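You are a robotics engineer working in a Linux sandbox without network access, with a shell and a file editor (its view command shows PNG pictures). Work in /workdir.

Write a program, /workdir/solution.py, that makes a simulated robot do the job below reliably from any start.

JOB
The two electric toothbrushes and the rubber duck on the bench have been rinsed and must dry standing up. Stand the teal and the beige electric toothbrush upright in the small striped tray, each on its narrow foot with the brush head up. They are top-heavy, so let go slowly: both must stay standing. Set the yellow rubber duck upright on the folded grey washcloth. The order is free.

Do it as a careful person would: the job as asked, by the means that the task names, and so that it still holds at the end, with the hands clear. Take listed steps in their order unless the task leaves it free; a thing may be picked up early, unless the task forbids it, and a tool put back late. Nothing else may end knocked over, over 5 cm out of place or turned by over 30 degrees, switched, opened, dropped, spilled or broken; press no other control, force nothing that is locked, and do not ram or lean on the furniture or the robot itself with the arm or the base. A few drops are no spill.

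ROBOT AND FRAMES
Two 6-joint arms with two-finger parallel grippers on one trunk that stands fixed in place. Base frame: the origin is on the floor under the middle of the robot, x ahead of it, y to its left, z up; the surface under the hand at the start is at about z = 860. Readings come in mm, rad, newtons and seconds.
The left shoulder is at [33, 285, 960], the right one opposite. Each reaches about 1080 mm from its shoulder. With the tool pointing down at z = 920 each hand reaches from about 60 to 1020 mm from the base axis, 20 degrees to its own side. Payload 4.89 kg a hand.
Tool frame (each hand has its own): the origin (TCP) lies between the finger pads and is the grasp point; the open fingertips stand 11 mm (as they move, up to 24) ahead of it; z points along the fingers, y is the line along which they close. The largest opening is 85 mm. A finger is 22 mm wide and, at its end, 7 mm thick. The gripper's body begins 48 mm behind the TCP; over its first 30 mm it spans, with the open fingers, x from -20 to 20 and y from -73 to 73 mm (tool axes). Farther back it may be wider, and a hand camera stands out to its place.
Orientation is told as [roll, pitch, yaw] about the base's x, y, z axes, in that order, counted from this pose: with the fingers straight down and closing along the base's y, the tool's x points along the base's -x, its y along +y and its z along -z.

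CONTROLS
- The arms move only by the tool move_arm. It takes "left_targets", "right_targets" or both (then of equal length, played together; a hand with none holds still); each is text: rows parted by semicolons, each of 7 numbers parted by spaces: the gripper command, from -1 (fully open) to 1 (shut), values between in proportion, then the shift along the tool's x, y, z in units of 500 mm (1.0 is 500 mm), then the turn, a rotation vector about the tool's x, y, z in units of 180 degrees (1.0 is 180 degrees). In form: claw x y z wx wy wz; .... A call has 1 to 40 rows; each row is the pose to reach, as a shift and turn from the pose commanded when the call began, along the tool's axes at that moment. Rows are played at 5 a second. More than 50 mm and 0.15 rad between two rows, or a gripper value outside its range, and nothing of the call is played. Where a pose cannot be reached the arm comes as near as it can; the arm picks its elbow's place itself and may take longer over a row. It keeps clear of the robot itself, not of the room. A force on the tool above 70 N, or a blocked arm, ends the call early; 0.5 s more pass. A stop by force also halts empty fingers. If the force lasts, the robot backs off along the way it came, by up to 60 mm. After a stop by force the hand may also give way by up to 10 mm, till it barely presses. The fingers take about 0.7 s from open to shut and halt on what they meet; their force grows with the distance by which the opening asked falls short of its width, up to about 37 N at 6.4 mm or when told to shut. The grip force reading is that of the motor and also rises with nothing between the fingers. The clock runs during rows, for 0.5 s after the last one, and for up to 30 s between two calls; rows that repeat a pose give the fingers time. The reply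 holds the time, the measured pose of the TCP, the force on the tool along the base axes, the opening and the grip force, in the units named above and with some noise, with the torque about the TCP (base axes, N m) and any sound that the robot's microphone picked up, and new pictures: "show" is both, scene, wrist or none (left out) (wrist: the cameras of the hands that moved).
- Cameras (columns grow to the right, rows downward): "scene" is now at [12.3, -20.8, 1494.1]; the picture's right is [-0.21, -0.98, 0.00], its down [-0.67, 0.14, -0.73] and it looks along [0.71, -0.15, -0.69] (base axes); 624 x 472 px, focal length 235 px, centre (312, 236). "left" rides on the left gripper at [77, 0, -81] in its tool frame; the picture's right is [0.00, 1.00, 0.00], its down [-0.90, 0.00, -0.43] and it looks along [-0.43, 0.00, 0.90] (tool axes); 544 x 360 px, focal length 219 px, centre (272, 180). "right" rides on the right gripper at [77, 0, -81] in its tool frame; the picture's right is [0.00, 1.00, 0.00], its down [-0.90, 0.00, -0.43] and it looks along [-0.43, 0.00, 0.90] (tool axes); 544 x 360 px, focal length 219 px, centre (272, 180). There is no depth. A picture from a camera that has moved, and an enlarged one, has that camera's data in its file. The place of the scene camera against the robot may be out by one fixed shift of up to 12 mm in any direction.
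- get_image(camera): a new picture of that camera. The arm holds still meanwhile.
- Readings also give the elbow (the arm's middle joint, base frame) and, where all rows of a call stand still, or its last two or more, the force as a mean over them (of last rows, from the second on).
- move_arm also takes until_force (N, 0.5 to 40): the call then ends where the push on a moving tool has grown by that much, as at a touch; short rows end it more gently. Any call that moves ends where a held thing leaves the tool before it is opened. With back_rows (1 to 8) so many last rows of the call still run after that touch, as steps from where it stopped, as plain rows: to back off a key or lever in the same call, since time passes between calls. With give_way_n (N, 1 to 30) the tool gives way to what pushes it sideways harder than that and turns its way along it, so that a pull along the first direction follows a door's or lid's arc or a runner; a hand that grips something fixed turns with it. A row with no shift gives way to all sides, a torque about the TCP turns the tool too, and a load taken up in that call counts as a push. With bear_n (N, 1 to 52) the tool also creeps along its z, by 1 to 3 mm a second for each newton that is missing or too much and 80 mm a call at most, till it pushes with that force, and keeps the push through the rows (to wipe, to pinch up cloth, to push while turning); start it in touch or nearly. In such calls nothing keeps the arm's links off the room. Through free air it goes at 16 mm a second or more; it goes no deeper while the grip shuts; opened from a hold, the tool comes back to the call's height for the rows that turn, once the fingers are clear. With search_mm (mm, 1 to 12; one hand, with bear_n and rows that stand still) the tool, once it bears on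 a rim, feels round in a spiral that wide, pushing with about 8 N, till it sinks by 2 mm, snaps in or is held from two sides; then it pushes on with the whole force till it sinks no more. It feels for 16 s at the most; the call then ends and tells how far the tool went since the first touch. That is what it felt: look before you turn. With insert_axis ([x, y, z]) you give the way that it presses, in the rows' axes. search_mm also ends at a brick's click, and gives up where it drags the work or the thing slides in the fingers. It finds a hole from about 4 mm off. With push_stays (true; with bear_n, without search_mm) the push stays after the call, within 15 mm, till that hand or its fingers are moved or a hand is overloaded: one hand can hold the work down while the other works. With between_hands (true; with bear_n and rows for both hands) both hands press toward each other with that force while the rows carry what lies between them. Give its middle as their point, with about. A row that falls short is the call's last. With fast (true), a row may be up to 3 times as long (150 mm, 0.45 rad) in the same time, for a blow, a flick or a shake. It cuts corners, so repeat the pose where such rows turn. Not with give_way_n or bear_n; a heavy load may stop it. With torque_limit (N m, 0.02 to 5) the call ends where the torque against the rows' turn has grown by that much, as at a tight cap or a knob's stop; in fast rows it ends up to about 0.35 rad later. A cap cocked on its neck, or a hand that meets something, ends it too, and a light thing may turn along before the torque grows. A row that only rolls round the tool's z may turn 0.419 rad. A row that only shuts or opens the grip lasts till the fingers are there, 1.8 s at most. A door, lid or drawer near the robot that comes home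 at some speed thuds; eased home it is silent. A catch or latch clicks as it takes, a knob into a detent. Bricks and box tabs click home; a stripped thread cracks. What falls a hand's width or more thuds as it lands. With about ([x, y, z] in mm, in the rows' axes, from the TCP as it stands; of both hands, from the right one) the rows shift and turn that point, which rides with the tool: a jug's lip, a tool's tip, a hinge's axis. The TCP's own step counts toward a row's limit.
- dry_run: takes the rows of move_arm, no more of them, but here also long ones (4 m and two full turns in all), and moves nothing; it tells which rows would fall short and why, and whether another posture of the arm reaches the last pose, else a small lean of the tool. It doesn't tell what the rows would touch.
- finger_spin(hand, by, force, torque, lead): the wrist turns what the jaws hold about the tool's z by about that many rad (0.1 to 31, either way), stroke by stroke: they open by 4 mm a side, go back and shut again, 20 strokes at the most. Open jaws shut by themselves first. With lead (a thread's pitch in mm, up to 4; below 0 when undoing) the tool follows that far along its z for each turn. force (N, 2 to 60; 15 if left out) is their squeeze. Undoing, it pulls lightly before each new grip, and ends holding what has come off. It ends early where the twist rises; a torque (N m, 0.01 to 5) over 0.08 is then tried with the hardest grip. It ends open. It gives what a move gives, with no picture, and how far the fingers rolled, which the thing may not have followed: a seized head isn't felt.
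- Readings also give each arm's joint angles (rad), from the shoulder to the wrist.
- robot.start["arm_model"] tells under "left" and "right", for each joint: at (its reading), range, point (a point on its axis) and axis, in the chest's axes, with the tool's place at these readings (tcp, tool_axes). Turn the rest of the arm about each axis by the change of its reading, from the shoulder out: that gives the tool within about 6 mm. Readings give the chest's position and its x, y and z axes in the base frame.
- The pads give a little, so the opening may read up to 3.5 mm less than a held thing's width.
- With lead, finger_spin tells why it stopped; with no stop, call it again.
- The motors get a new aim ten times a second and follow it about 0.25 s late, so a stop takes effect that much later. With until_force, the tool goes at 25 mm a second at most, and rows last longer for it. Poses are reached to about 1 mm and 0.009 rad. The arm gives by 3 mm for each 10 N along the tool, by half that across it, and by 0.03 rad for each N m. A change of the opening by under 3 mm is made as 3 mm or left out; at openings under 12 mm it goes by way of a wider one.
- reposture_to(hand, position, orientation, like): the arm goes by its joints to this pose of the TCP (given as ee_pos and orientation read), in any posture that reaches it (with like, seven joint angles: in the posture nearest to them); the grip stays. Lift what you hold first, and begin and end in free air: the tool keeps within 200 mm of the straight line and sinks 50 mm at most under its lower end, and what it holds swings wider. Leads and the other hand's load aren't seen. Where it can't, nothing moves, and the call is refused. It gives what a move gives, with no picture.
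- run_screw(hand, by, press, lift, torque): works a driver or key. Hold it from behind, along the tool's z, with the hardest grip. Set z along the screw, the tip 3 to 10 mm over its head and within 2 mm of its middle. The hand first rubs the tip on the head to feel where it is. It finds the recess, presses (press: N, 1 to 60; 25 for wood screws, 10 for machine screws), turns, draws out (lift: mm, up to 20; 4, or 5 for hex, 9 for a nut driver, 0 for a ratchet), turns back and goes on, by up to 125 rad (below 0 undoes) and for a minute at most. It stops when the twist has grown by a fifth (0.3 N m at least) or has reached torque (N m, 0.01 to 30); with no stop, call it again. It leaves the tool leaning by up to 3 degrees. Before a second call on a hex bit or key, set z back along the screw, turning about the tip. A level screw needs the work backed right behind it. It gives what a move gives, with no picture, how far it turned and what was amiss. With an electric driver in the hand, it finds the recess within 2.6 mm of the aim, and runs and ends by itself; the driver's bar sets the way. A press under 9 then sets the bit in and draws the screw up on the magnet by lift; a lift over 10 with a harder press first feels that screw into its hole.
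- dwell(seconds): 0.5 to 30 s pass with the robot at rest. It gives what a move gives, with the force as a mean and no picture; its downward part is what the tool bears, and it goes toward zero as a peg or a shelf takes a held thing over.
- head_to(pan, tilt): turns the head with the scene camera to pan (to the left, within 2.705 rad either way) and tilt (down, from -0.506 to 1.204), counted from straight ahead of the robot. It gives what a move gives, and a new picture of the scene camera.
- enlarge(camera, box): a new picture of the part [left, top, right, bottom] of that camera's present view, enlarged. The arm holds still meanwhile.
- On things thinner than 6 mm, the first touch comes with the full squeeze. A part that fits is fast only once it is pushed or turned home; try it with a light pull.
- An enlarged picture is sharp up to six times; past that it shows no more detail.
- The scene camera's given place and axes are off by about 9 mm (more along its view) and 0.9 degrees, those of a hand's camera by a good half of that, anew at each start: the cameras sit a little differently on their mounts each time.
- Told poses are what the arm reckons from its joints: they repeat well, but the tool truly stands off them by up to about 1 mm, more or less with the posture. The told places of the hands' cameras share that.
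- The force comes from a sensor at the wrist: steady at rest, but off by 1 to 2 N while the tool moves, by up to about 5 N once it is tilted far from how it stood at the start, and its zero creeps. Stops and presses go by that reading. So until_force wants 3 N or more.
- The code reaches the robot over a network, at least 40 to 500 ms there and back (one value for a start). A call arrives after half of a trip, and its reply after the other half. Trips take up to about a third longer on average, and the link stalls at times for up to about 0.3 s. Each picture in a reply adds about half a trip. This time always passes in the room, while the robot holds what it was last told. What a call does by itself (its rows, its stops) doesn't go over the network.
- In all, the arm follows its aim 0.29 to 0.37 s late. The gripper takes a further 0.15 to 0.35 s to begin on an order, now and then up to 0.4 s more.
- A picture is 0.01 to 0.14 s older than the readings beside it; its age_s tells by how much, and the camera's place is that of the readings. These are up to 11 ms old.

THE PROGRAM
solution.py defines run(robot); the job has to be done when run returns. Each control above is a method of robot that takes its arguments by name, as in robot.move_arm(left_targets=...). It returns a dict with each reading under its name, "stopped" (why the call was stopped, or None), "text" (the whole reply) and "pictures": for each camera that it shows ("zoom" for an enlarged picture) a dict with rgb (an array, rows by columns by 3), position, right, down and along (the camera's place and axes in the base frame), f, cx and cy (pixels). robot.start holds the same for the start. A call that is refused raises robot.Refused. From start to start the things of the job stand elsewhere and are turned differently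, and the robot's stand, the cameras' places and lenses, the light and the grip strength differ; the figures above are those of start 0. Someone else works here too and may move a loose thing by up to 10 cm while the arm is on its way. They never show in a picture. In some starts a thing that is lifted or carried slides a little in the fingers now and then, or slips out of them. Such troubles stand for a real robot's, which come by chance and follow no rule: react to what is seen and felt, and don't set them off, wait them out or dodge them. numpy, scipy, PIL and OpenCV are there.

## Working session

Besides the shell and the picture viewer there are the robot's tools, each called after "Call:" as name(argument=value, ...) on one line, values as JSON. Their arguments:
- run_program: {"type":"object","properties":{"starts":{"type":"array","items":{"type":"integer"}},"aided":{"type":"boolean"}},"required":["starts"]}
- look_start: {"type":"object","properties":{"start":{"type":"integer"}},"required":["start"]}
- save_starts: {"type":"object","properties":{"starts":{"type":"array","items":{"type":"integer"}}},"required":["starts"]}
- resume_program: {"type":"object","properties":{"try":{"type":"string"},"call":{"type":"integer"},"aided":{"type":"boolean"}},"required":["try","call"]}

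Start 0 reads:
time: 0.0
left_ee_pos: [568.0, 180.7, 1122.7]
left_orientation: [0.0, 0.002, 0.0]
left_wrist_force: [0.0, 0.0, 0.0]
left_ft_torque: [0.0, 0.0, 0.0]
left_opening: 85.3
left_gripper_force: 0.1
left_joint angles: [0.199, 0.127, 0.0, 1.487, 1.613, 1.571, 0.199]
left_elbow: [110.8, 401.8, 1381.9]
right_ee_pos: [520.2, -209.1, 1095.1]
right_orientation: [0.0, 0.0, 0.0]
right_wrist_force: [0.0, 0.0, 0.0]
right_ft_torque: [0.0, 0.0, 0.0]
right_opening: 85.3
right_gripper_force: 0.1
right_joint angles: [0.162, -0.002, 0.0, 1.695, 1.693, 1.571, 0.162]
right_elbow: [58.1, -412.9, 1384.9]
chest position: [0.1, -0.0, 959.9]
chest axes: [[1.0, 0.0, 0.0], [0.0, 1.0, 0.0], [0.0, 0.0, 1.0]]
head pan, tilt: [-0.208, 0.759]
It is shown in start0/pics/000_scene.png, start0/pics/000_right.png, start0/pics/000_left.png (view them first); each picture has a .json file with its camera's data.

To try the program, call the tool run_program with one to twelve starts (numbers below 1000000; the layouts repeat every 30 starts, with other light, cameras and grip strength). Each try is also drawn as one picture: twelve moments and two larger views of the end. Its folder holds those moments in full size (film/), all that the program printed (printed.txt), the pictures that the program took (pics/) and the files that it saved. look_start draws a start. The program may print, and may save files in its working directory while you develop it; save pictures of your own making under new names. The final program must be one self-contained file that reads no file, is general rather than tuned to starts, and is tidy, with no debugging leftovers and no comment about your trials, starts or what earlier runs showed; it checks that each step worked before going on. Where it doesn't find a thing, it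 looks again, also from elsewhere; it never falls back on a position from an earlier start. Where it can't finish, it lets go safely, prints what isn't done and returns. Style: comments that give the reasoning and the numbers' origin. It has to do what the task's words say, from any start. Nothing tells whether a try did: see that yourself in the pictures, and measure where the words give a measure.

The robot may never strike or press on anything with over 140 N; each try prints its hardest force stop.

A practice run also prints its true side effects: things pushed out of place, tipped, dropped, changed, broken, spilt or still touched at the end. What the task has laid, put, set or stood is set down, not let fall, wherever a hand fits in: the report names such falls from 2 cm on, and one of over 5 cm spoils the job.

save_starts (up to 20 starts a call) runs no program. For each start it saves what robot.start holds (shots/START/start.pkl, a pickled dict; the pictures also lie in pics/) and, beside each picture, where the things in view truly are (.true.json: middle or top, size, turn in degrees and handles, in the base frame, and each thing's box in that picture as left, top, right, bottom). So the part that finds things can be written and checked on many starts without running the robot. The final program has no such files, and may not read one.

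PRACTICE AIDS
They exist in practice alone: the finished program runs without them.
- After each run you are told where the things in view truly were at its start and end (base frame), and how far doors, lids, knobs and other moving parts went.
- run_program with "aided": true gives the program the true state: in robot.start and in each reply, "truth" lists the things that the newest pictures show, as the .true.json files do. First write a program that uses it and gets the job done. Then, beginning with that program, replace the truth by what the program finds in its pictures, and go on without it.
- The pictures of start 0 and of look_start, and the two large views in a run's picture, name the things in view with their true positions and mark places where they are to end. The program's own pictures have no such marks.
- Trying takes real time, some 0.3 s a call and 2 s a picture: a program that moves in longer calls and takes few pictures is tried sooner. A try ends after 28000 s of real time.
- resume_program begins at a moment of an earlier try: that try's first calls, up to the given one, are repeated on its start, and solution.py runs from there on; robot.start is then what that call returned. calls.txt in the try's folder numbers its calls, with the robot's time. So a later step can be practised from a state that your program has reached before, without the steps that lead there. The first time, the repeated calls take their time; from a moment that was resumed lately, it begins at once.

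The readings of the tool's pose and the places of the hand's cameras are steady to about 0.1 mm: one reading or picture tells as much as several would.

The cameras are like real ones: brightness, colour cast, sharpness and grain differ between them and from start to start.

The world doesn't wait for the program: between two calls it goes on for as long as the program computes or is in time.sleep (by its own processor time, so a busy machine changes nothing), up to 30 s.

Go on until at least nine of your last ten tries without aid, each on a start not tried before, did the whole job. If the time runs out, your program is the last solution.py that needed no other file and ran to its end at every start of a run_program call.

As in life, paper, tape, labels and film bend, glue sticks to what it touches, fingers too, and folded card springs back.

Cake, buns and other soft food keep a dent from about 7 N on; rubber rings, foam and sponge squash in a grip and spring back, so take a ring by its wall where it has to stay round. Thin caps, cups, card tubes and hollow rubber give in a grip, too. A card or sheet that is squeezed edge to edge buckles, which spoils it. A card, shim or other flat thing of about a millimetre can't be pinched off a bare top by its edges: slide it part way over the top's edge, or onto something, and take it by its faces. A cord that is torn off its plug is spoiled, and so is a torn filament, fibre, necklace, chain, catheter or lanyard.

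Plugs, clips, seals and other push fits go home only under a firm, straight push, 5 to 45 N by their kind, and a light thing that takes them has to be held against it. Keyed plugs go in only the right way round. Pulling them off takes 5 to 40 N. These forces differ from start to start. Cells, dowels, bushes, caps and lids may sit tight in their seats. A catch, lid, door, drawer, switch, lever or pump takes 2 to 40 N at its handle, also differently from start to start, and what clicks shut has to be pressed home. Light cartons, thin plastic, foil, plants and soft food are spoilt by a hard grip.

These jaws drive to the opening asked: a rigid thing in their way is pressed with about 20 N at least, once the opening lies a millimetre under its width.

```bash
cd /workdir && ls -laR . | head -50 && cat start0/pics/*.json && nproc && free -g && python3 -c "import cv2, scipy, numpy; print(cv2.__version__, scipy.__version__, numpy.__version__)"
```

```text
.:
total 16
drwxr-xr-x  4 agent agent 4096 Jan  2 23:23 .
drwxr-xr-x 22 root  root  4096 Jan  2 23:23 ..
drwxr-xr-x  2 agent agent 4096 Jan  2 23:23 pics
drwxr-xr-x  3 agent agent 4096 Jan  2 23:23 start0

./pics:
total 8
drwxr-xr-x 2 agent agent 4096 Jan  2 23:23 .
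drwxr-xr-x 4 agent agent 4096 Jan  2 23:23 ..

./start0:
total 12
drwxr-xr-x 3 agent agent 4096 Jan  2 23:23 .
drwxr-xr-x 4 agent agent 4096 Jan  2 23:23 ..
drwxr-xr-x 2 agent agent 4096 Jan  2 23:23 pics

./start0/pics:
total 964
drwxr-xr-x 2 agent agent   4096 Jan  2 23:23 .
drwxr-xr-x 3 agent agent   4096 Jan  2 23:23 ..
-rw-r--r-- 1 agent agent    193 Jan  1  1970 000_left.json
-rw-r--r-- 1 agent agent 267655 Jan  1  1970 000_left.png
-rw-r--r-- 1 agent agent    195 Jan  1  1970 000_right.json
-rw-r--r-- 1 agent agent 251496 Jan  1  1970 000_right.png
-rw-r--r-- 1 agent agent    195 Jan  1  1970 000_scene.json
-rw-r--r-- 1 agent agent 440948 Jan  1  1970 000_scene.png
{"position": [492.4, 179.7, 1204.2], "right": [0.0003, 1.0, 0.0015], "down": [0.9034, -0.0009, 0.4286], "along": [0.4286, 0.0012, -0.9034], "f": 218.6, "cx": 272.0, "cy": 180.0, "age_s": 0.025}{"position": [441.4, -209.5, 1177.4], "right": [-0.0003, 1.0, 0.0009], "down": [0.9027, -0.0001, 0.4303], "along": [0.4303, 0.0009, -0.9027], "f": 218.6, "cx": 272.0, "cy": 180.0, "age_s": 0.045}{"position": [12.3, -20.8, 1494.1], "right": [-0.207, -0.9783, 0.0], "down": [-0.6733, 0.1424, -0.7255], "along": [0.7098, -0.1502, -0.6882], "f": 235.2, "cx": 312.0, "cy": 236.0, "age_s": 0.019}2
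               total        used        free      shared  buff/cache   available
Mem:               3           0           3           0           0           3
Swap:              0           0           0
4.12.0 1.16.1 2.3.5
```

View /workdir/start0/pics/000_scene.png

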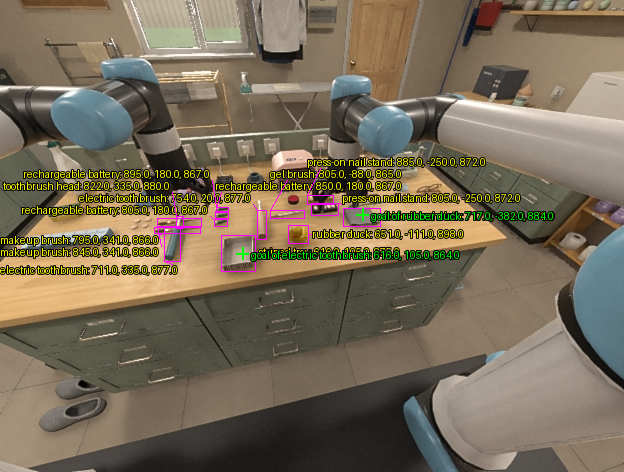

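View /workdir/start0/pics/000_right.png

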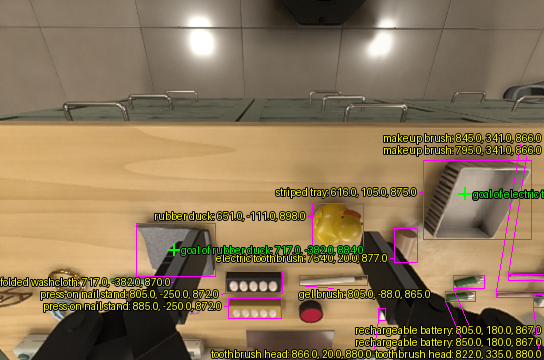

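View /workdir/start0/pics/000_left.png

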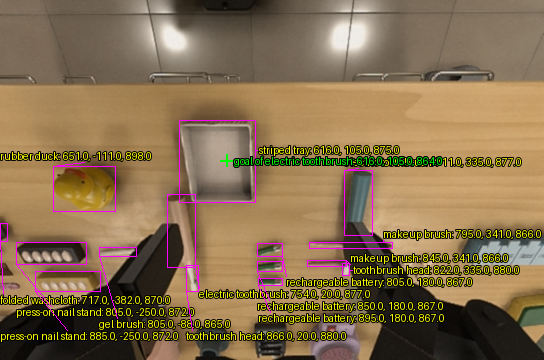

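Call:
save_starts(starts=[0,1,2,3,4,5,6,7,8,9,10,11,12,13,14,15,16,17,18,19])

```text
shots/0: start.pkl, pics/000_scene.true.json, pics/000_right.true.json, pics/000_left.true.json
shots/1: start.pkl, pics/000_scene.true.json, pics/000_right.true.json, pics/000_left.true.json
shots/2: start.pkl, pics/000_scene.true.json, pics/000_right.true.json, pics/000_left.true.json
shots/3: start.pkl, pics/000_scene.true.json, pics/000_right.true.json, pics/000_left.true.json
shots/4: start.pkl, pics/000_scene.true.json, pics/000_right.true.json, pics/000_left.true.json
shots/5: start.pkl, pics/000_scene.true.json, pics/000_right.true.json, pics/000_left.true.json
shots/6: start.pkl, pics/000_scene.true.json, pics/000_right.true.json, pics/000_left.true.json
shots/7: start.pkl, pics/000_scene.true.json, pics/000_right.true.json, pics/000_left.true.json
shots/8: start.pkl, pics/000_scene.true.json, pics/000_right.true.json, pics/000_left.true.json
shots/9: start.pkl, pics/000_scene.true.json, pics/000_right.true.json, pics/000_left.true.json
shots/10: start.pkl, pics/000_scene.true.json, pics/000_right.true.json, pics/000_left.true.json
shots/11: start.pkl, pics/000_scene.true.json, pics/000_right.true.json, pics/000_left.true.json
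shots/12: start.pkl, pics/000_scene.true.json, pics/000_right.true.json, pics/000_left.true.json
shots/13: start.pkl, pics/000_scene.true.json, pics/000_right.true.json, pics/000_left.true.json
shots/14: start.pkl, pics/000_scene.true.json, pics/000_right.true.json, pics/000_left.true.json
shots/15: start.pkl, pics/000_scene.true.json, pics/000_right.true.json, pics/000_left.true.json
shots/16: start.pkl, pics/000_scene.true.json, pics/000_right.true.json, pics/000_left.true.json
shots/17: start.pkl, pics/000_scene.true.json, pics/000_right.true.json, pics/000_left.true.json
shots/18: start.pkl, pics/000_scene.true.json, pics/000_right.true.json, pics/000_left.true.json
shots/19: start.pkl, pics/000_scene.true.json, pics/000_right.true.json, pics/000_left.true.json
```

Call:
look_start(start=1)

```text
time: 0.0
left_ee_pos: [502.5, 248.2, 1170.5]
left_orientation: [0.0, 0.0, 0.0]
left_wrist_force: [0.0, 0.0, 0.0]
left_ft_torque: [0.0, 0.0, 0.0]
left_opening: 85.1
left_gripper_force: 0.0
left_joint angles: [0.084, -0.084, 0.0, 1.58, 1.496, 1.571, 0.084]
left_elbow: [24.0, 416.1, 1384.0]
right_ee_pos: [535.4, -165.9, 1122.9]
right_orientation: [0.0, 0.0, 0.0]
right_wrist_force: [0.0, 0.0, 0.0]
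right_ft_torque: [0.0, 0.0, 0.0]
right_opening: 85.1
right_gripper_force: 0.0
right_joint angles: [0.239, 0.072, 0.0, 1.548, 1.62, 1.571, 0.239]
right_elbow: [87.8, -406.1, 1384.2]
chest position: [-0.2, -0.1, 959.8]
chest axes: [[1.0, 0.0, 0.0], [0.0, 1.0, 0.0], [0.0, 0.0, 1.0]]
head pan, tilt: [-0.113, 0.632]
pictures: runs/002_start1/pics/000_scene.png, runs/002_start1/pics/000_right.png, runs/002_start1/pics/000_left.png
```

Call:
save_starts(starts=[20,21,22,23,24,25,26,27,28,29])

```text
shots/20: start.pkl, pics/000_scene.true.json, pics/000_right.true.json, pics/000_left.true.json
shots/21: start.pkl, pics/000_scene.true.json, pics/000_right.true.json, pics/000_left.true.json
shots/22: start.pkl, pics/000_scene.true.json, pics/000_right.true.json, pics/000_left.true.json
shots/23: start.pkl, pics/000_scene.true.json, pics/000_right.true.json, pics/000_left.true.json
shots/24: start.pkl, pics/000_scene.true.json, pics/000_right.true.json, pics/000_left.true.json
shots/25: start.pkl, pics/000_scene.true.json, pics/000_right.true.json, pics/000_left.true.json
shots/26: start.pkl, pics/000_scene.true.json, pics/000_right.true.json, pics/000_left.true.json
shots/27: start.pkl, pics/000_scene.true.json, pics/000_right.true.json, pics/000_left.true.json
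shots/28: start.pkl, pics/000_scene.true.json, pics/000_right.true.json, pics/000_left.true.json
shots/29: start.pkl, pics/000_scene.true.json, pics/000_right.true.json, pics/000_left.true.json
```

```bash
cd /workdir && cat shots/0/pics/000_scene.true.json; echo; python3 -c "
import pickle
d=pickle.load(open('shots/0/start.pkl','rb'))
for k,v in d.items():
    if k=='pictures':
        for c,p in v.items(): print(c,{a:(b if a!='rgb' else b.shape) for a,b in p.items()})
    else: print(k,repr(v))
"
```

```text
{"time_s": 0.0, "things": [{"name": "electric toothbrush", "centre": [754.0, 20.0, 877.0], "size": [29.0, 29.0, 150.0], "yaw": 90.0, "tilt": 88, "foot_top_z": [860.0, 894.0], "box": [257, 210, 266, 239]}, {"name": "trinket tray", "top": [616.0, 105.0, 864.0], "size": [122.0, 96.0], "yaw": -1.0}, {"name": "electric toothbrush", "centre": [711.0, 335.0, 877.0], "size": [29.0, 29.0, 150.0], "yaw": 90.0, "tilt": 88, "foot_top_z": [860.0, 894.0], "box": [164, 227, 180, 261]}, {"name": "rubber duck", "centre": [651.0, -111.0, 898.0], "size": [86.0, 68.0, 75.0], "yaw": 159.0, "tilt": 0, "foot_top_z": [860.0, 935.0], "box": [288, 225, 308, 243]}, {"name": "folded washcloth", "centre": [717.0, -382.0, 870.0], "size": [114.0, 112.0, 21.0], "yaw": 88.0, "tilt": 0, "foot_top_z": [860.0, 881.0], "box": [343, 208, 380, 226]}, {"name": "striped tray", "centre": [616.0, 105.0, 875.0], "size": [128.0, 102.0, 30.0], "yaw": -1.0, "tilt": 0, "foot_top_z": [860.0, 890.0], "box": [221, 235, 255, 271]}, {"name": "rechargeable battery", "centre": [805.0, 180.0, 867.0], "size": [50.0, 13.0, 13.0], "yaw": 110.0, "tilt": 0, "foot_top_z": [860.0, 873.0], "box": [214, 219, 227, 226]}, {"name": "press-on nail stand", "centre": [805.0, -250.0, 872.0], "size": [110.0, 40.0, 24.0], "yaw": 90.0,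 "tilt": 0, "foot_top_z": [860.0, 883.0], "box": [311, 203, 338, 215]}, {"name": "rechargeable battery", "centre": [850.0, 180.0, 867.0], "size": [50.0, 13.0, 13.0], "yaw": 100.0, "tilt": 0, "foot_top_z": [860.0, 873.0], "box": [215, 212, 228, 218]}, {"name": "toothbrush head", "centre": [822.0, 335.0, 880.0], "size": [11.0, 11.0, 72.0], "yaw": 90.0, "tilt": 88, "foot_top_z": [873.0, 887.0], "box": [176, 216, 183, 228]}, {"name": "makeup brush", "centre": [795.0, 341.0, 866.0], "size": [163.0, 11.0, 14.0], "yaw": 88.0, "tilt": 1, "foot_top_z": [857.0, 874.0], "box": [154, 227, 200, 233]}, {"name": "gel brush", "centre": [805.0, -88.0, 865.0], "size": [145.0, 10.0, 11.0], "yaw": 96.0, "tilt": 0, "foot_top_z": [860.0, 871.0], "box": [270, 210, 304, 218]}, {"name": "makeup brush", "centre": [845.0, 341.0, 866.0], "size": [163.0, 11.0, 14.0], "yaw": 93.0, "tilt": 1, "foot_top_z": [857.0, 874.0], "box": [157, 218, 201, 226]}, {"name": "rechargeable battery", "centre": [895.0, 180.0, 867.0], "size": [50.0, 13.0, 13.0], "yaw": 90.0, "tilt": 0, "foot_top_z": [860.0, 873.0], "box": [216, 207, 228, 211]}, {"name": "toothbrush head", "centre": [866.0, 20.0, 880.0], "size": [11.0, 11.0, 72.0], "yaw": 90.0, "tilt": 88, "foot_top_z": [873.0, 887.0]}, {"name": "press-on nail stand", "centre": [885.0, -250.0, 872.0], "size": [110.0, 40.0, 24.0], "yaw": 90.0, "tilt": 0, "foot_top_z": [860.0, 883.0], "box": [307, 195, 333, 204]}]}
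stopped None
text 'time: 0.0\nleft_ee_pos: [568.0, 180.7, 1122.7]\nleft_orientation: [0.0, 0.002, 0.0]\nleft_wrist_force: [0.0, 0.0, 0.0]\nleft_ft_torque: [0.0, 0.0, 0.0]\nleft_opening: 85.3\nleft_gripper_force: 0.1\nleft_joint angles: [0.199, 0.127, 0.0, 1.487, 1.613, 1.571, 0.199]\nleft_elbow: [110.8, 401.8, 1381.9]\nright_ee_pos: [520.2, -209.1, 1095.1]\nright_orientation: [0.0, 0.0, 0.0]\nright_wrist_force: [0.0, 0.0, 0.0]\nright_ft_torque: [0.0, 0.0, 0.0]\nright_opening: 85.3\nright_gripper_force: 0.1\nright_joint angles: [0.162, -0.002, 0.0, 1.695, 1.693, 1.571, 0.162]\nright_elbow: [58.1, -412.9, 1384.9]\nchest position: [0.1, -0.0, 959.9]\nchest axes: [[1.0, 0.0, 0.0], [0.0, 1.0, 0.0], [0.0, 0.0, 1.0]]\nhead pan, tilt: [-0.208, 0.759]'
time 0.0
left_ee_pos [568.0, 180.7, 1122.7]
left_orientation [0.0, 0.002, 0.0]
left_wrist_force [0.0, 0.0, 0.0]
left_ft_torque [0.0, 0.0, 0.0]
left_opening 85.3
left_gripper_force 0.1
left_joint angles [0.199, 0.127, 0.0, 1.487, 1.613, 1.571, 0.199]
left_elbow [110.8, 401.8, 1381.9]
right_ee_pos [520.2, -209.1, 1095.1]
right_orientation [0.0, 0.0, 0.0]
right_wrist_force [0.0, 0.0, 0.0]
right_ft_torque [0.0, 0.0, 0.0]
right_opening 85.3
right_gripper_force 0.1
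right_joint angles [0.162, -0.002, 0.0, 1.695, 1.693, 1.571, 0.162]
right_elbow [58.1, -412.9, 1384.9]
chest position [0.1, -0.0, 959.9]
chest axes [[1.0, 0.0, 0.0], [0.0, 1.0, 0.0], [0.0, 0.0, 1.0]]
head pan, tilt [-0.208, 0.759]
scene {'position': array([  12.3,  -20.8, 1494.1]), 'right': array([-0.207 , -0.9783,  0.    ]), 'down': array([-0.6733,  0.1424, -0.7255]), 'along': array([ 0.7098, -0.1502, -0.6882]), 'f': 235.2, 'cx': 312.0, 'cy': 236.0, 'age_s': 0.019, 'rgb': (472, 624, 3)}
right {'position': array([ 441.4, -209.5, 1177.4]), 'right': array([-3.e-04,  1.e+00,  9.e-04]), 'down': array([ 9.027e-01, -1.000e-04,  4.303e-01]), 'along': array([ 4.303e-01,  9.000e-04, -9.027e-01]), 'f': 218.6, 'cx': 272.0, 'cy': 180.0, 'age_s': 0.045, 'rgb': (360, 544, 3)}
left {'position': array([ 492.4,  179.7, 1204.2]), 'right': array([3.0e-04, 1.0e+00, 1.5e-03]), 'down': array([ 9.034e-01, -9.000e-04,  4.286e-01]), 'along': array([ 0.4286,  0.0012, -0.9034]), 'f': 218.6, 'cx': 272.0, 'cy': 180.0, 'age_s': 0.025, 'rgb': (360, 544, 3)}
arm_model {'left': {'at': [0.19949, 0.12723, 0.0, 1.48667, 1.61234, 1.57097, 0.19879], 'range': [[-2.96706, 2.96706], [-1.65806, 1.95477], [0.0, 0.0], [0.03491, 2.86234], [-1.15192, 4.76475], [-2.96706, 2.96706], [-3.05433, 3.05433]], 'point': [[60.0, 420.0, 0.0], [32.7, 284.7, 0.0], [32.7, 284.7, 0.0], [111.5, 402.4, 421.6], [495.4, 324.8, 404.7], [470.2, 200.4, 404.7], [568.1, 180.6, 304.5]], 'axis': [[0.0, 0.0, -1.0], [0.1982, 0.9802, 0.0], [0.0, 0.0, 0.0], [0.1982, 0.9802, 0.0], [-0.1982, -0.9802, 0.0], [0.9802, -0.1982, -0.0016], [0.0015, -0.0005, 1.0]], 'slides': [False, False, False, False, False, False, False], 'tcp': [567.8, 180.7, 162.5], 'tool_axes': [[-1.0, 0.0007, 0.0015], [0.0007, 1.0, 0.0005], [-0.0015, 0.0005, -1.0]]}, 'right': {'at':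 [0.16197, -0.00227, 0.0, 1.69541, 1.69349, 1.5708, 0.16232], 'range': [[-2.96706, 2.96706], [-1.65806, 1.95477], [0.0, 0.0], [0.03491, 2.86234], [-1.15192, 4.76475], [-2.96706, 2.96706], [-3.05433, 3.05433]], 'point': [[60.0, -420.0, 0.0], [37.7, -283.8, 0.0], [37.7, -283.8, 0.0], [57.9, -413.3, 425.0], [441.9, -350.5, 377.2], [421.4, -225.1, 377.2], [520.1, -209.0, 277.2]], 'axis': [[0.0, 0.0, 1.0], [-0.1613, 0.9869, 0.0], [0.0, 0.0, 0.0], [-0.1613, 0.9869, 0.0], [0.1613, -0.9869, 0.0], [-0.9869, -0.1613, -0.0004], [0.0004, 0.0, -1.0]], 'slides': [False, False, False, False, False, False, False], 'tcp': [520.2, -209.0, 135.2], 'tool_axes': [[-1.0, 0.0002, -0.0004], [0.0002, 1.0, 0.0], [0.0004, 0.0, -1.0]]}}
```

View /workdir/runs/002_start1/pics/000_scene.png

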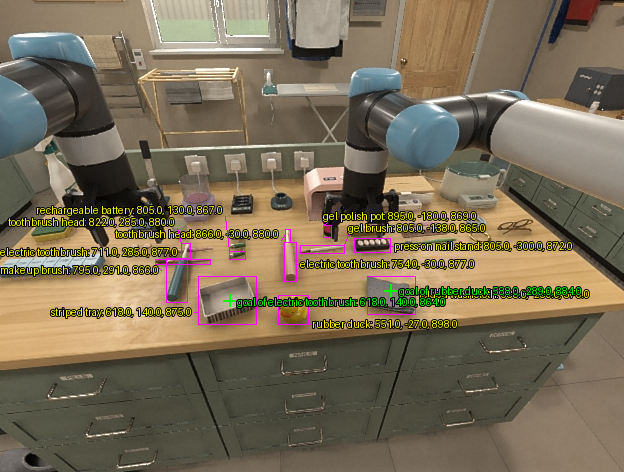

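```bash
cd /workdir && cat > tab.py <<'E'
import json,pickle
for s in range(30):
    seen={}
    for c in ['scene','left','right']:
        for t in json.load(open(f'shots/{s}/pics/000_{c}.true.json'))['things']:
            k=(t['name'],tuple(t.get('centre',t.get('top'))))
            seen[k]=t
    d=pickle.load(open(f'shots/{s}/start.pkl','rb'))
    print('---',s,d['left_ee_pos'],d['right_ee_pos'],d['left_orientation'],d['right_orientation'],d['head pan, tilt'],[p['f'] for p in d['pictures'].values()],d['chest position'],d['pictures']['scene']['position'])
    for k,t in sorted(seen.items()):
        if t['name'] in ('electric toothbrush','rubber duck','folded washcloth','striped tray','toothbrush head'):
            print('  ',t['name'],k[1],t['size'],t['yaw'],t.get('tilt'),t.get('foot_top_z'))
E
python3 tab.py
```

```text
--- 0 [568.0, 180.7, 1122.7] [520.2, -209.1, 1095.1] [0.0, 0.002, 0.0] [0.0, 0.0, 0.0] [-0.208, 0.759] [235.2, 218.6, 218.6] [0.1, -0.0, 959.9] [  12.3  -20.8 1494.1]
   electric toothbrush (711.0, 335.0, 877.0) [29.0, 29.0, 150.0] 90.0 88 [860.0, 894.0]
   electric toothbrush (754.0, 20.0, 877.0) [29.0, 29.0, 150.0] 90.0 88 [860.0, 894.0]
   folded washcloth (717.0, -382.0, 870.0) [114.0, 112.0, 21.0] 88.0 0 [860.0, 881.0]
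   rubber duck (651.0, -111.0, 898.0) [86.0, 68.0, 75.0] 159.0 0 [860.0, 935.0]
   striped tray (616.0, 105.0, 875.0) [128.0, 102.0, 30.0] -1.0 0 [860.0, 890.0]
   toothbrush head (822.0, 335.0, 880.0) [11.0, 11.0, 72.0] 90.0 88 [873.0, 887.0]
   toothbrush head (866.0, 20.0, 880.0) [11.0, 11.0, 72.0] 90.0 88 [873.0, 887.0]
--- 1 [502.5, 248.2, 1170.5] [535.4, -165.9, 1122.9] [0.0, 0.0, 0.0] [0.0, 0.0, 0.0] [-0.113, 0.632] [315.7, 218.6, 218.6] [-0.2, -0.1, 959.8] [  20.7  -12.2 1507.3]
   electric toothbrush (711.0, 285.0, 877.0) [29.0, 29.0, 150.0] 90.0 88 [860.0, 894.0]
   electric toothbrush (754.0, -30.0, 877.0) [29.0, 29.0, 150.0] 90.0 88 [860.0, 894.0]
   folded washcloth (588.0, -289.0, 870.0) [114.0, 112.0, 21.0] -108.0 0 [860.0, 881.0]
   rubber duck (551.0, -27.0, 898.0) [86.0, 68.0, 75.0] 152.0 0 [860.0, 935.0]
   striped tray (618.0, 140.0, 875.0) [128.0, 102.0, 30.0] -72.0 0 [860.0, 890.0]
   toothbrush head (822.0, 285.0, 880.0) [11.0, 11.0, 72.0] 90.0 88 [873.0, 887.0]
   toothbrush head (866.0, -30.0, 880.0) [11.0, 11.0, 72.0] 90.0 88 [873.0, 887.0]
--- 2 [598.5, 190.9, 1118.1] [598.2, -357.5, 1092.0] [0.0, -0.002, 0.0] [0.0, 0.0, 0.0] [-0.073, 0.606] [285.8, 218.6, 218.6] [0.1, -0.1, 960.0] [  22.3   -7.9 1510.3]
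   electric toothbrush (711.0, 285.0, 877.0) [29.0, 29.0, 150.0] 90.0 88 [860.0, 894.0]
   electric toothbrush (754.0, -30.0, 877.0) [29.0, 29.0, 150.0] 90.0 88 [860.0, 894.0]
   folded washcloth (576.0, -439.0, 870.0) [114.0, 112.0, 21.0] 20.0 0 [860.0, 881.0]
   rubber duck (582.0, -156.0, 898.0) [86.0, 68.0, 75.0] -83.0 0 [860.0, 935.0]
   striped tray (613.0, 122.0, 875.0) [128.0, 102.0, 30.0] 92.0 0 [860.0, 890.0]
   toothbrush head (822.0, 285.0, 880.0) [11.0, 11.0, 72.0] 90.0 88 [873.0, 887.0]
--- 3 [544.6, 266.2, 1163.9] [556.3, -272.3, 1100.0] [0.0, 0.0, 0.0] [0.0, 0.002, -0.002] [-0.269, 0.86] [246.7, 218.6, 218.6] [-0.0, 0.0, 960.1] [   4.4  -24.9 1484.3]
   electric toothbrush (661.0, 285.0, 877.0) [29.0, 29.0, 150.0] 90.0 88 [860.0, 894.0]
   electric toothbrush (704.0, -30.0, 877.0) [29.0, 29.0, 150.0] 90.0 88 [860.0, 894.0]
   folded washcloth (567.0, -310.0, 870.0) [114.0, 112.0, 21.0] -99.0 0 [860.0, 881.0]
   rubber duck (641.0, -181.0, 898.0) [86.0, 68.0, 75.0] 84.0 0 [860.0, 935.0]
   striped tray (554.0, 97.0, 875.0) [128.0, 102.0, 30.0] 24.0 0 [860.0, 890.0]
   toothbrush head (772.0, 285.0, 880.0) [11.0, 11.0, 72.0] 90.0 88 [873.0, 887.0]
--- 4 [538.9, 154.6, 1134.5] [511.2, -229.5, 1169.5] [0.0, 0.0, 0.0] [0.0, 0.0, 0.0] [-0.29, 0.897] [271.1, 218.6, 218.6] [0.1, 0.0, 960.1] [ 1.3000e+00 -2.6000e+01  1.4809e+03]
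   electric toothbrush (711.0, 235.0, 877.0) [29.0, 29.0, 150.0] 90.0 88 [860.0, 894.0]
   electric toothbrush (754.0, -80.0, 877.0) [29.0, 29.0, 150.0] 90.0 88 [860.0, 894.0]
   folded washcloth (664.0, -416.0, 870.0) [114.0, 112.0, 21.0] -106.0 0 [860.0, 881.0]
   rubber duck (573.0, -128.0, 898.0) [86.0, 68.0, 75.0] -20.0 0 [860.0, 935.0]
   striped tray (608.0, 20.0, 875.0) [128.0, 102.0, 30.0] -85.0 0 [860.0, 890.0]
   toothbrush head (822.0, 235.0, 880.0) [11.0, 11.0, 72.0] 90.0 88 [873.0, 887.0]
--- 5 [508.7, 233.7, 1178.4] [587.8, -258.8, 1105.5] [0.0, 0.002, -0.002] [0.0, 0.0, -0.002] [-0.122, 0.648] [293.7, 218.6, 218.6] [-0.0, -0.0, 959.9] [  19.8  -12.9 1505.7]
   electric toothbrush (711.0, 285.0, 877.0) [29.0, 29.0, 150.0] 90.0 88 [860.0, 894.0]
   electric toothbrush (754.0, -30.0, 877.0) [29.0, 29.0, 150.0] 90.0 88 [860.0, 894.0]
   folded washcloth (558.0, -398.0, 870.0) [114.0, 112.0, 21.0] -141.0 0 [860.0, 881.0]
   rubber duck (557.0, -127.0, 898.0) [86.0, 68.0, 75.0] 162.0 0 [860.0, 935.0]
   striped tray (585.0, 87.0, 875.0) [128.0, 102.0, 30.0] 166.0 0 [860.0, 890.0]
   toothbrush head (822.0, 285.0, 880.0) [11.0, 11.0, 72.0] 90.0 88 [873.0, 887.0]
   toothbrush head (866.0, -30.0, 880.0) [11.0, 11.0, 72.0] 90.0 88 [873.0, 887.0]
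--- 6 [468.4, 71.7, 1132.8] [592.5, -443.6, 1089.2] [0.0, -0.002, 0.002] [0.0, -0.002, 0.0] [-0.079, 0.894] [298.7, 218.6, 218.6] [0.1, -0.1, 960.1] [   5.2   -7.1 1481.3]
   electric toothbrush (761.0, 235.0, 877.0) [29.0, 29.0, 150.0] 90.0 88 [860.0, 894.0]
   electric toothbrush (804.0, -80.0, 877.0) [29.0, 29.0, 150.0] 90.0 88 [860.0, 894.0]
   folded washcloth (733.0, -437.0, 870.0) [114.0, 112.0, 21.0] 82.0 0 [860.0, 881.0]
   rubber duck (646.0, -232.0, 898.0) [86.0, 68.0, 75.0] 82.0 0 [860.0, 935.0]
   striped tray (613.0, -43.0, 875.0) [128.0, 102.0, 30.0] -90.0 0 [860.0, 890.0]
--- 7 [618.5, 215.5, 1116.7] [522.6, -202.4, 1140.7] [0.0, 0.002, 0.0] [0.0, 0.0, 0.0] [-0.093, 0.768] [286.3, 218.6, 218.6] [-0.0, -0.0, 960.0] [  13.5   -9.2 1493.2]
   electric toothbrush (661.0, 335.0, 877.0) [29.0, 29.0, 150.0] 90.0 88 [860.0, 894.0]
   electric toothbrush (704.0, 20.0, 877.0) [29.0, 29.0, 150.0] 90.0 88 [860.0, 894.0]
   folded washcloth (622.0, -442.0, 870.0) [114.0, 112.0, 21.0] 47.0 0 [860.0, 881.0]
   rubber duck (549.0, -73.0, 898.0) [86.0, 68.0, 75.0] -52.0 0 [860.0, 935.0]
   striped tray (588.0, 172.0, 875.0) [128.0, 102.0, 30.0] 123.0 0 [860.0, 890.0]
   toothbrush head (772.0, 335.0, 880.0) [11.0, 11.0, 72.0] 90.0 88 [873.0, 887.0]
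   toothbrush head (816.0, 20.0, 880.0) [11.0, 11.0, 72.0] 90.0 88 [873.0, 887.0]
--- 8 [601.1, 321.3, 1152.5] [530.4, -179.8, 1072.9] [0.0, 0.0, 0.0] [0.0, 0.002, 0.0] [0.251, 0.927] [257.5, 218.6, 218.6] [0.0, -0.0, 960.0] [1.0000e-01 2.2200e+01 1.4782e+03]
   electric toothbrush (761.0, 335.0, 877.0) [29.0, 29.0, 150.0] 90.0 88 [860.0, 894.0]
   electric toothbrush (804.0, 20.0, 877.0) [29.0, 29.0, 150.0] 90.0 88 [860.0, 894.0]
   folded washcloth (614.0, -138.0, 870.0) [114.0, 112.0, 21.0] -37.0 0 [860.0, 881.0]
   rubber duck (632.0, 9.0, 898.0) [86.0, 68.0, 75.0] -53.0 0 [860.0, 935.0]
   striped tray (622.0, 182.0, 875.0) [128.0, 102.0, 30.0] -159.0 0 [860.0, 890.0]
   toothbrush head (872.0, 335.0, 880.0) [11.0, 11.0, 72.0] 90.0 88 [873.0, 887.0]
--- 9 [598.8, 324.1, 1154.4] [538.1, -156.8, 1088.2] [-0.002, 0.002, 0.0] [0.0, -0.002, 0.002] [-0.202, 0.641] [255.5, 218.6, 218.6] [0.0, 0.1, 960.0] [  18.8  -21.4 1506.5]
   electric toothbrush (761.0, 335.0, 877.0) [29.0, 29.0, 150.0] 90.0 88 [860.0, 894.0]
   electric toothbrush (804.0, 20.0, 877.0) [29.0, 29.0, 150.0] 90.0 88 [860.0, 894.0]
   folded washcloth (710.0, -317.0, 870.0) [114.0, 112.0, 21.0] 33.0 0 [860.0, 881.0]
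   rubber duck (778.0, -105.0, 898.0) [86.0, 68.0, 75.0] 0.0 0 [860.0, 935.0]
   striped tray (673.0, 197.0, 875.0) [128.0, 102.0, 30.0] 15.0 0 [860.0, 890.0]
   toothbrush head (872.0, 335.0, 880.0) [11.0, 11.0, 72.0] 90.0 88 [873.0, 887.0]
--- 10 [640.5, 338.1, 1095.5] [602.5, -254.9, 1114.8] [0.0, 0.0, -0.002] [0.0, 0.0, 0.0] [0.091, 0.675] [296.7, 218.6, 218.6] [-0.1, 0.1, 959.9] [  18.7    9.5 1502.7]
   electric toothbrush (711.0, 335.0, 877.0) [29.0, 29.0, 150.0] 90.0 88 [860.0, 894.0]
   electric toothbrush (754.0, 20.0, 877.0) [29.0, 29.0, 150.0] 90.0 88 [860.0, 894.0]
   folded washcloth (576.0, -250.0, 870.0) [114.0, 112.0, 21.0] 37.0 0 [860.0, 881.0]
   rubber duck (549.0, -60.0, 898.0) [86.0, 68.0, 75.0] -88.0 0 [860.0, 935.0]
   striped tray (687.0, 189.0, 875.0) [128.0, 102.0, 30.0] 136.0 0 [860.0, 890.0]
   toothbrush head (822.0, 335.0, 880.0) [11.0, 11.0, 72.0] 90.0 88 [873.0, 887.0]
--- 11 [521.2, 206.0, 1099.9] [517.3, -215.8, 1149.9] [0.0, 0.0, 0.0] [0.0, 0.0, 0.0] [-0.267, 0.833] [243.4, 218.6, 218.6] [0.0, -0.1, 960.0] [   6.3  -25.4 1486.9]
   electric toothbrush (711.0, 285.0, 877.0) [29.0, 29.0, 150.0] 90.0 88 [860.0, 894.0]
   electric toothbrush (754.0, -30.0, 877.0) [29.0, 29.0, 150.0] 90.0 88 [860.0, 894.0]
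   folded washcloth (614.0, -348.0, 870.0) [114.0, 112.0, 21.0] 68.0 0 [860.0, 881.0]
   rubber duck (584.0, -155.0, 898.0) [86.0, 68.0, 75.0] -167.0 0 [860.0, 935.0]
   striped tray (578.0, 20.0, 875.0) [128.0, 102.0, 30.0] -96.0 0 [860.0, 890.0]
   toothbrush head (822.0, 285.0, 880.0) [11.0, 11.0, 72.0] 90.0 88 [873.0, 887.0]
--- 12 [615.5, 262.2, 1072.0] [586.2, -192.2, 1075.5] [0.0, 0.0, 0.0] [0.0, 0.0, 0.0] [-0.037, 0.892] [303.1, 218.6, 218.6] [0.2, 0.1, 960.0] [   5.4   -3.3 1481.3]
   electric toothbrush (661.0, 335.0, 877.0) [29.0, 29.0, 150.0] 90.0 88 [860.0, 894.0]
   electric toothbrush (704.0, 20.0, 877.0) [29.0, 29.0, 150.0] 90.0 88 [860.0, 894.0]
   folded washcloth (571.0, -287.0, 870.0) [114.0, 112.0, 21.0] -172.0 0 [860.0, 881.0]
   rubber duck (616.0, -95.0, 898.0) [86.0, 68.0, 75.0] -17.0 0 [860.0, 935.0]
   striped tray (610.0, 183.0, 875.0) [128.0, 102.0, 30.0] -56.0 0 [860.0, 890.0]
   toothbrush head (772.0, 335.0, 880.0) [11.0, 11.0, 72.0] 90.0 88 [873.0, 887.0]
--- 13 [656.6, 304.3, 1099.6] [594.8, -315.4, 1107.9] [0.0, 0.0, 0.002] [0.0, 0.0, 0.0] [-0.106, 0.649] [324.2, 218.6, 218.6] [-0.1, 0.0, 960.0] [  19.9  -11.2 1505.5]
   electric toothbrush (661.0, 285.0, 877.0) [29.0, 29.0, 150.0] 90.0 88 [860.0, 894.0]
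   electric toothbrush (704.0, -30.0, 877.0) [29.0, 29.0, 150.0] 90.0 88 [860.0, 894.0]
   folded washcloth (634.0, -293.0, 870.0) [114.0, 112.0, 21.0] 19.0 0 [860.0, 881.0]
   rubber duck (644.0, -141.0, 898.0) [86.0, 68.0, 75.0] -16.0 0 [860.0, 935.0]
   striped tray (555.0, 138.0, 875.0) [128.0, 102.0, 30.0] 68.0 0 [860.0, 890.0]
   toothbrush head (772.0, 285.0, 880.0) [11.0, 11.0, 72.0] 90.0 88 [873.0, 887.0]
--- 14 [561.9, 226.8, 1141.9] [534.6, -168.3, 1168.0] [0.0, 0.0, 0.0] [0.0, 0.0, 0.0] [-0.01, 0.838] [304.6, 218.6, 218.6] [0.1, -0.1, 959.9] [ 9.3000e+00 -1.0000e+00  1.4864e+03]
   electric toothbrush (711.0, 335.0, 877.0) [29.0, 29.0, 150.0] 90.0 88 [860.0, 894.0]
   electric toothbrush (754.0, 20.0, 877.0) [29.0, 29.0, 150.0] 90.0 88 [860.0, 894.0]
   folded washcloth (683.0, -288.0, 870.0) [114.0, 112.0, 21.0] 152.0 0 [860.0, 881.0]
   rubber duck (560.0, -24.0, 898.0) [86.0, 68.0, 75.0] -57.0 0 [860.0, 935.0]
   striped tray (571.0, 142.0, 875.0) [128.0, 102.0, 30.0] -143.0 0 [860.0, 890.0]
   toothbrush head (822.0, 335.0, 880.0) [11.0, 11.0, 72.0] 90.0 88 [873.0, 887.0]
--- 15 [575.1, 240.5, 1178.0] [530.2, -289.3, 1086.2] [-0.002, -0.002, 0.0] [0.0, 0.0, 0.0] [-0.222, 0.689] [288.2, 218.6, 218.6] [0.0, -0.1, 959.9] [  16.   -23.1 1501.4]
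   electric toothbrush (711.0, 285.0, 877.0) [29.0, 29.0, 150.0] 90.0 88 [860.0, 894.0]
   electric toothbrush (754.0, -30.0, 877.0) [29.0, 29.0, 150.0] 90.0 88 [860.0, 894.0]
   folded washcloth (710.0, -351.0, 870.0) [114.0, 112.0, 21.0] -173.0 0 [860.0, 881.0]
   rubber duck (681.0, -118.0, 898.0) [86.0, 68.0, 75.0] -137.0 0 [860.0, 935.0]
   striped tray (627.0, 86.0, 875.0) [128.0, 102.0, 30.0] 3.0 0 [860.0, 890.0]
   toothbrush head (822.0, 285.0, 880.0) [11.0, 11.0, 72.0] 90.0 88 [873.0, 887.0]
--- 16 [542.5, 142.0, 1124.1] [559.1, -369.4, 1111.6] [0.0, 0.002, 0.0] [-0.003, -0.002, 0.002] [-0.176, 0.691] [291.0, 218.6, 218.6] [-0.0, -0.1, 960.0] [  16.7  -18.3 1501. ]
   electric toothbrush (661.0, 235.0, 877.0) [29.0, 29.0, 150.0] 90.0 88 [860.0, 894.0]
   electric toothbrush (704.0, -80.0, 877.0) [29.0, 29.0, 150.0] 90.0 88 [860.0, 894.0]
   folded washcloth (598.0, -567.0, 870.0) [114.0, 112.0, 21.0] -70.0 0 [860.0, 881.0]
   rubber duck (545.0, -100.0, 898.0) [86.0, 68.0, 75.0] 158.0 0 [860.0, 935.0]
   striped tray (632.0, 68.0, 875.0) [128.0, 102.0, 30.0] -91.0 0 [860.0, 890.0]
   toothbrush head (772.0, 235.0, 880.0) [11.0, 11.0, 72.0] 90.0 88 [873.0, 887.0]
--- 17 [459.6, 116.0, 1169.3] [629.3, -298.9, 1120.9] [0.0, 0.002, 0.0] [0.0, 0.0, 0.0] [-0.143, 0.909] [299.0, 218.6, 218.6] [-0.1, -0.0, 960.0] [   3.3  -12.9 1479.7]
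   electric toothbrush (661.0, 285.0, 877.0) [29.0, 29.0, 150.0] 90.0 88 [860.0, 894.0]
   electric toothbrush (704.0, -30.0, 877.0) [29.0, 29.0, 150.0] 90.0 88 [860.0, 894.0]
   folded washcloth (552.0, -441.0, 870.0) [114.0, 112.0, 21.0] -78.0 0 [860.0, 881.0]
   rubber duck (494.0, -190.0, 898.0) [86.0, 68.0, 75.0] 2.0 0 [860.0, 935.0]
   striped tray (550.0, 34.0, 875.0) [128.0, 102.0, 30.0] 177.0 0 [860.0, 890.0]
   toothbrush head (816.0, -30.0, 880.0) [11.0, 11.0, 72.0] 90.0 88 [873.0, 887.0]
--- 18 [531.6, 178.5, 1123.8] [597.7, -325.8, 1097.4] [0.0, 0.0, 0.0] [0.0, 0.0, 0.0] [-0.265, 0.681] [248.7, 218.6, 218.6] [-0.1, 0.1, 959.8] [  15.3  -27.5 1502.2]
   electric toothbrush (711.0, 285.0, 877.0) [29.0, 29.0, 150.0] 90.0 88 [860.0, 894.0]
   electric toothbrush (754.0, -30.0, 877.0) [29.0, 29.0, 150.0] 90.0 88 [860.0, 894.0]
   folded washcloth (554.0, -493.0, 870.0) [114.0, 112.0, 21.0] 158.0 0 [860.0, 881.0]
   rubber duck (560.0, -57.0, 898.0) [86.0, 68.0, 75.0] -7.0 0 [860.0, 935.0]
   striped tray (590.0, 110.0, 875.0) [128.0, 102.0, 30.0] -161.0 0 [860.0, 890.0]
   toothbrush head (822.0, 285.0, 880.0) [11.0, 11.0, 72.0] 90.0 88 [873.0, 887.0]
--- 19 [620.7, 295.4, 1148.5] [531.6, -178.6, 1069.7] [0.0, 0.0, 0.0] [0.0, 0.0, 0.0] [-0.124, 0.768] [269.1, 218.6, 218.6] [0.1, 0.1, 960.1] [  13.2  -12.3 1493.3]
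   electric toothbrush (711.0, 285.0, 877.0) [29.0, 29.0, 150.0] 90.0 88 [860.0, 894.0]
   electric toothbrush (754.0, -30.0, 877.0) [29.0, 29.0, 150.0] 90.0 88 [860.0, 894.0]
   folded washcloth (589.0, -325.0, 870.0) [114.0, 112.0, 21.0] 62.0 0 [860.0, 881.0]
   rubber duck (616.0, -69.0, 898.0) [86.0, 68.0, 75.0] -67.0 0 [860.0, 935.0]
   striped tray (567.0, 130.0, 875.0) [128.0, 102.0, 30.0] 100.0 0 [860.0, 890.0]
   toothbrush head (822.0, 285.0, 880.0) [11.0, 11.0, 72.0] 90.0 88 [873.0, 887.0]
--- 20 [541.4, 145.4, 1156.7] [603.2, -337.6, 1115.9] [0.0, 0.0, 0.0] [0.0, 0.0, 0.002] [-0.162, 0.874] [312.0, 218.6, 218.6] [-0.1, 0.0, 960.0] [   5.6  -15.  1483.1]
   electric toothbrush (711.0, 235.0, 877.0) [29.0, 29.0, 150.0] 90.0 88 [860.0, 894.0]
   electric toothbrush (754.0, -80.0, 877.0) [29.0, 29.0, 150.0] 90.0 88 [860.0, 894.0]
   folded washcloth (573.0, -501.0, 870.0) [114.0, 112.0, 21.0] 82.0 0 [860.0, 881.0]
   rubber duck (557.0, -220.0, 898.0) [86.0, 68.0, 75.0] -32.0 0 [860.0, 935.0]
   striped tray (579.0, 29.0, 875.0) [128.0, 102.0, 30.0] -144.0 0 [860.0, 890.0]
   toothbrush head (822.0, 235.0, 880.0) [11.0, 11.0, 72.0] 90.0 88 [873.0, 887.0]
--- 21 [537.4, 158.8, 1078.2] [532.7, -288.9, 1120.2] [0.0, 0.0, 0.0] [0.0, 0.0, -0.002] [-0.058, 0.504] [240.6, 218.6, 218.6] [0.0, -0.0, 960.1] [  26.3   -6.5 1521.3]
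   electric toothbrush (761.0, 285.0, 877.0) [29.0, 29.0, 150.0] 90.0 88 [860.0, 894.0]
   electric toothbrush (804.0, -30.0, 877.0) [29.0, 29.0, 150.0] 90.0 88 [860.0, 894.0]
   folded washcloth (670.0, -444.0, 870.0) [114.0, 112.0, 21.0] 148.0 0 [860.0, 881.0]
   rubber duck (747.0, -144.0, 898.0) [86.0, 68.0, 75.0] -10.0 0 [860.0, 935.0]
   striped tray (744.0, 89.0, 875.0) [128.0, 102.0, 30.0] -46.0 0 [860.0, 890.0]
   toothbrush head (872.0, 285.0, 880.0) [11.0, 11.0, 72.0] 90.0 88 [873.0, 887.0]
--- 22 [609.5, 333.1, 1137.7] [536.0, -164.2, 1081.0] [0.0, 0.0, 0.0] [0.0, 0.0, 0.0] [-0.072, 0.803] [254.6, 218.6, 218.6] [0.1, 0.0, 960.1] [  11.5   -7.  1489.8]
   electric toothbrush (761.0, 285.0, 877.0) [29.0, 29.0, 150.0] 90.0 88 [860.0, 894.0]
   electric toothbrush (804.0, -30.0, 877.0) [29.0, 29.0, 150.0] 90.0 88 [860.0, 894.0]
   folded washcloth (725.0, -286.0, 870.0) [114.0, 112.0, 21.0] -95.0 0 [860.0, 881.0]
   rubber duck (645.0, -71.0, 898.0) [86.0, 68.0, 75.0] -105.0 0 [860.0, 935.0]
   striped tray (680.0, 144.0, 875.0) [128.0, 102.0, 30.0] -34.0 0 [860.0, 890.0]
   toothbrush head (872.0, 285.0, 880.0) [11.0, 11.0, 72.0] 90.0 88 [873.0, 887.0]
--- 23 [524.8, 196.7, 1133.6] [513.3, -225.4, 1089.0] [0.0, 0.0, 0.0] [0.0, 0.0, 0.0] [0.049, 0.689] [294.4, 218.6, 218.6] [0.0, 0.1, 960.0] [  18.4    5.  1501.3]
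   electric toothbrush (661.0, 285.0, 877.0) [29.0, 29.0, 150.0] 90.0 88 [860.0, 894.0]
   electric toothbrush (704.0, -30.0, 877.0) [29.0, 29.0, 150.0] 90.0 88 [860.0, 894.0]
   folded washcloth (629.0, -262.0, 870.0) [114.0, 112.0, 21.0] -21.0 0 [860.0, 881.0]
   rubber duck (526.0, -51.0, 898.0) [86.0, 68.0, 75.0] 139.0 0 [860.0, 935.0]
   striped tray (652.0, 110.0, 875.0) [128.0, 102.0, 30.0] -117.0 0 [860.0, 890.0]
   toothbrush head (772.0, 285.0, 880.0) [11.0, 11.0, 72.0] 90.0 88 [873.0, 887.0]
   toothbrush head (816.0, -30.0, 880.0) [11.0, 11.0, 72.0] 90.0 88 [873.0, 887.0]
--- 24 [619.6, 249.4, 1110.4] [510.3, -231.8, 1112.0] [0.0, 0.0, 0.0] [0.0, 0.0, 0.0] [-0.26, 0.73] [270.0, 218.6, 218.6] [-0.1, 0.1, 960.0] [  12.8  -26.2 1497.1]
   electric toothbrush (711.0, 235.0, 877.0) [29.0, 29.0, 150.0] 90.0 88 [860.0, 894.0]
   electric toothbrush (754.0, -80.0, 877.0) [29.0, 29.0, 150.0] 90.0 88 [860.0, 894.0]
   folded washcloth (648.0, -227.0, 870.0) [114.0, 112.0, 21.0] -134.0 0 [860.0, 881.0]
   rubber duck (542.0, -45.0, 898.0) [86.0, 68.0, 75.0] -109.0 0 [860.0, 935.0]
   striped tray (666.0, 97.0, 875.0) [128.0, 102.0, 30.0] 29.0 0 [860.0, 890.0]
   toothbrush head (822.0, 235.0, 880.0) [11.0, 11.0, 72.0] 90.0 88 [873.0, 887.0]
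--- 25 [627.0, 366.7, 1077.1] [542.0, -143.0, 1123.3] [0.0, 0.002, -0.001] [0.0, 0.0, 0.0] [0.298, 0.939] [235.8, 218.6, 218.6] [-0.1, -0.1, 960.0] [  -2.    25.9 1477.1]
   electric toothbrush (761.0, 335.0, 877.0) [29.0, 29.0, 150.0] 90.0 88 [860.0, 894.0]
   electric toothbrush (804.0, 20.0, 877.0) [29.0, 29.0, 150.0] 90.0 88 [860.0, 894.0]
   folded washcloth (591.0, -165.0, 870.0) [114.0, 112.0, 21.0] 179.0 0 [860.0, 881.0]
   rubber duck (741.0, -109.0, 898.0) [86.0, 68.0, 75.0] -149.0 0 [860.0, 935.0]
   striped tray (613.0, 199.0, 875.0) [128.0, 102.0, 30.0] 113.0 0 [860.0, 890.0]
   toothbrush head (872.0, 335.0, 880.0) [11.0, 11.0, 72.0] 90.0 88 [873.0, 887.0]
--- 26 [588.6, 238.0, 1070.9] [518.1, -213.7, 1166.7] [0.0, 0.0, 0.0] [0.0, 0.0, 0.002] [0.094, 0.592] [233.2, 218.6, 218.6] [0.0, 0.1, 960.2] [  22.7   10.3 1511.6]
   electric toothbrush (711.0, 285.0, 877.0) [29.0, 29.0, 150.0] 90.0 88 [860.0, 894.0]
   electric toothbrush (754.0, -30.0, 877.0) [29.0, 29.0, 150.0] 90.0 88 [860.0, 894.0]
   folded washcloth (689.0, -300.0, 870.0) [114.0, 112.0, 21.0] 91.0 0 [860.0, 881.0]
   rubber duck (655.0, -100.0, 898.0) [86.0, 68.0, 75.0] -168.0 0 [860.0, 935.0]
   striped tray (589.0, 90.0, 875.0) [128.0, 102.0, 30.0] 8.0 0 [860.0, 890.0]
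   toothbrush head (822.0, 285.0, 880.0) [11.0, 11.0, 72.0] 90.0 88 [873.0, 887.0]
--- 27 [581.2, 256.9, 1155.6] [558.1, -254.3, 1082.8] [0.0, -0.002, 0.0] [-0.002, 0.0, -0.002] [-0.141, 0.709] [260.9, 218.6, 218.6] [-0.0, -0.1, 960.1] [  16.4  -14.5 1499.3]
   electric toothbrush (711.0, 285.0, 877.0) [29.0, 29.0, 150.0] 90.0 88 [860.0, 894.0]
   electric toothbrush (754.0, -30.0, 877.0) [29.0, 29.0, 150.0] 90.0 88 [860.0, 894.0]
   folded washcloth (639.0, -436.0, 870.0) [114.0, 112.0, 21.0] 145.0 0 [860.0, 881.0]
   rubber duck (669.0, -133.0, 898.0) [86.0, 68.0, 75.0] -32.0 0 [860.0, 935.0]
   striped tray (575.0, 56.0, 875.0) [128.0, 102.0, 30.0] 65.0 0 [860.0, 890.0]
   toothbrush head (822.0, 285.0, 880.0) [11.0, 11.0, 72.0] 90.0 88 [873.0, 887.0]
--- 28 [588.3, 203.3, 1152.3] [614.7, -317.3, 1088.7] [0.0, 0.0, 0.0] [0.0, 0.0, 0.002] [-0.225, 0.642] [252.9, 218.6, 218.6] [0.0, 0.0, 959.9] [  18.3  -23.8 1506.3]
   electric toothbrush (711.0, 335.0, 877.0) [29.0, 29.0, 150.0] 90.0 88 [860.0, 894.0]
   electric toothbrush (754.0, 20.0, 877.0) [29.0, 29.0, 150.0] 90.0 88 [860.0, 894.0]
   folded washcloth (568.0, -395.0, 870.0) [114.0, 112.0, 21.0] 57.0 0 [860.0, 881.0]
   rubber duck (581.0, -108.0, 898.0) [86.0, 68.0, 75.0] -140.0 0 [860.0, 935.0]
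   striped tray (618.0, 172.0, 875.0) [128.0, 102.0, 30.0] 86.0 0 [860.0, 890.0]
   toothbrush head (822.0, 335.0, 880.0) [11.0, 11.0, 72.0] 90.0 88 [873.0, 887.0]
--- 29 [544.5, 308.6, 1124.9] [618.6, -226.0, 1076.8] [0.0, 0.0, -0.002] [0.0, 0.0, 0.0] [-0.089, 0.848] [305.4, 218.6, 218.6] [-0.0, 0.0, 960.0] [   8.3   -8.3 1485.4]
   electric toothbrush (711.0, 335.0, 877.0) [29.0, 29.0, 150.0] 90.0 88 [860.0, 894.0]
   electric toothbrush (754.0, 20.0, 877.0) [29.0, 29.0, 150.0] 90.0 88 [860.0, 894.0]
   folded washcloth (582.0, -263.0, 870.0) [114.0, 112.0, 21.0] 148.0 0 [860.0, 881.0]
   rubber duck (612.0, -35.0, 898.0) [86.0, 68.0, 75.0] -51.0 0 [860.0, 935.0]
   striped tray (625.0, 174.0, 875.0) [128.0, 102.0, 30.0] -106.0 0 [860.0, 890.0]
   toothbrush head (822.0, 335.0, 880.0) [11.0, 11.0, 72.0] 90.0 88 [873.0, 887.0]
```

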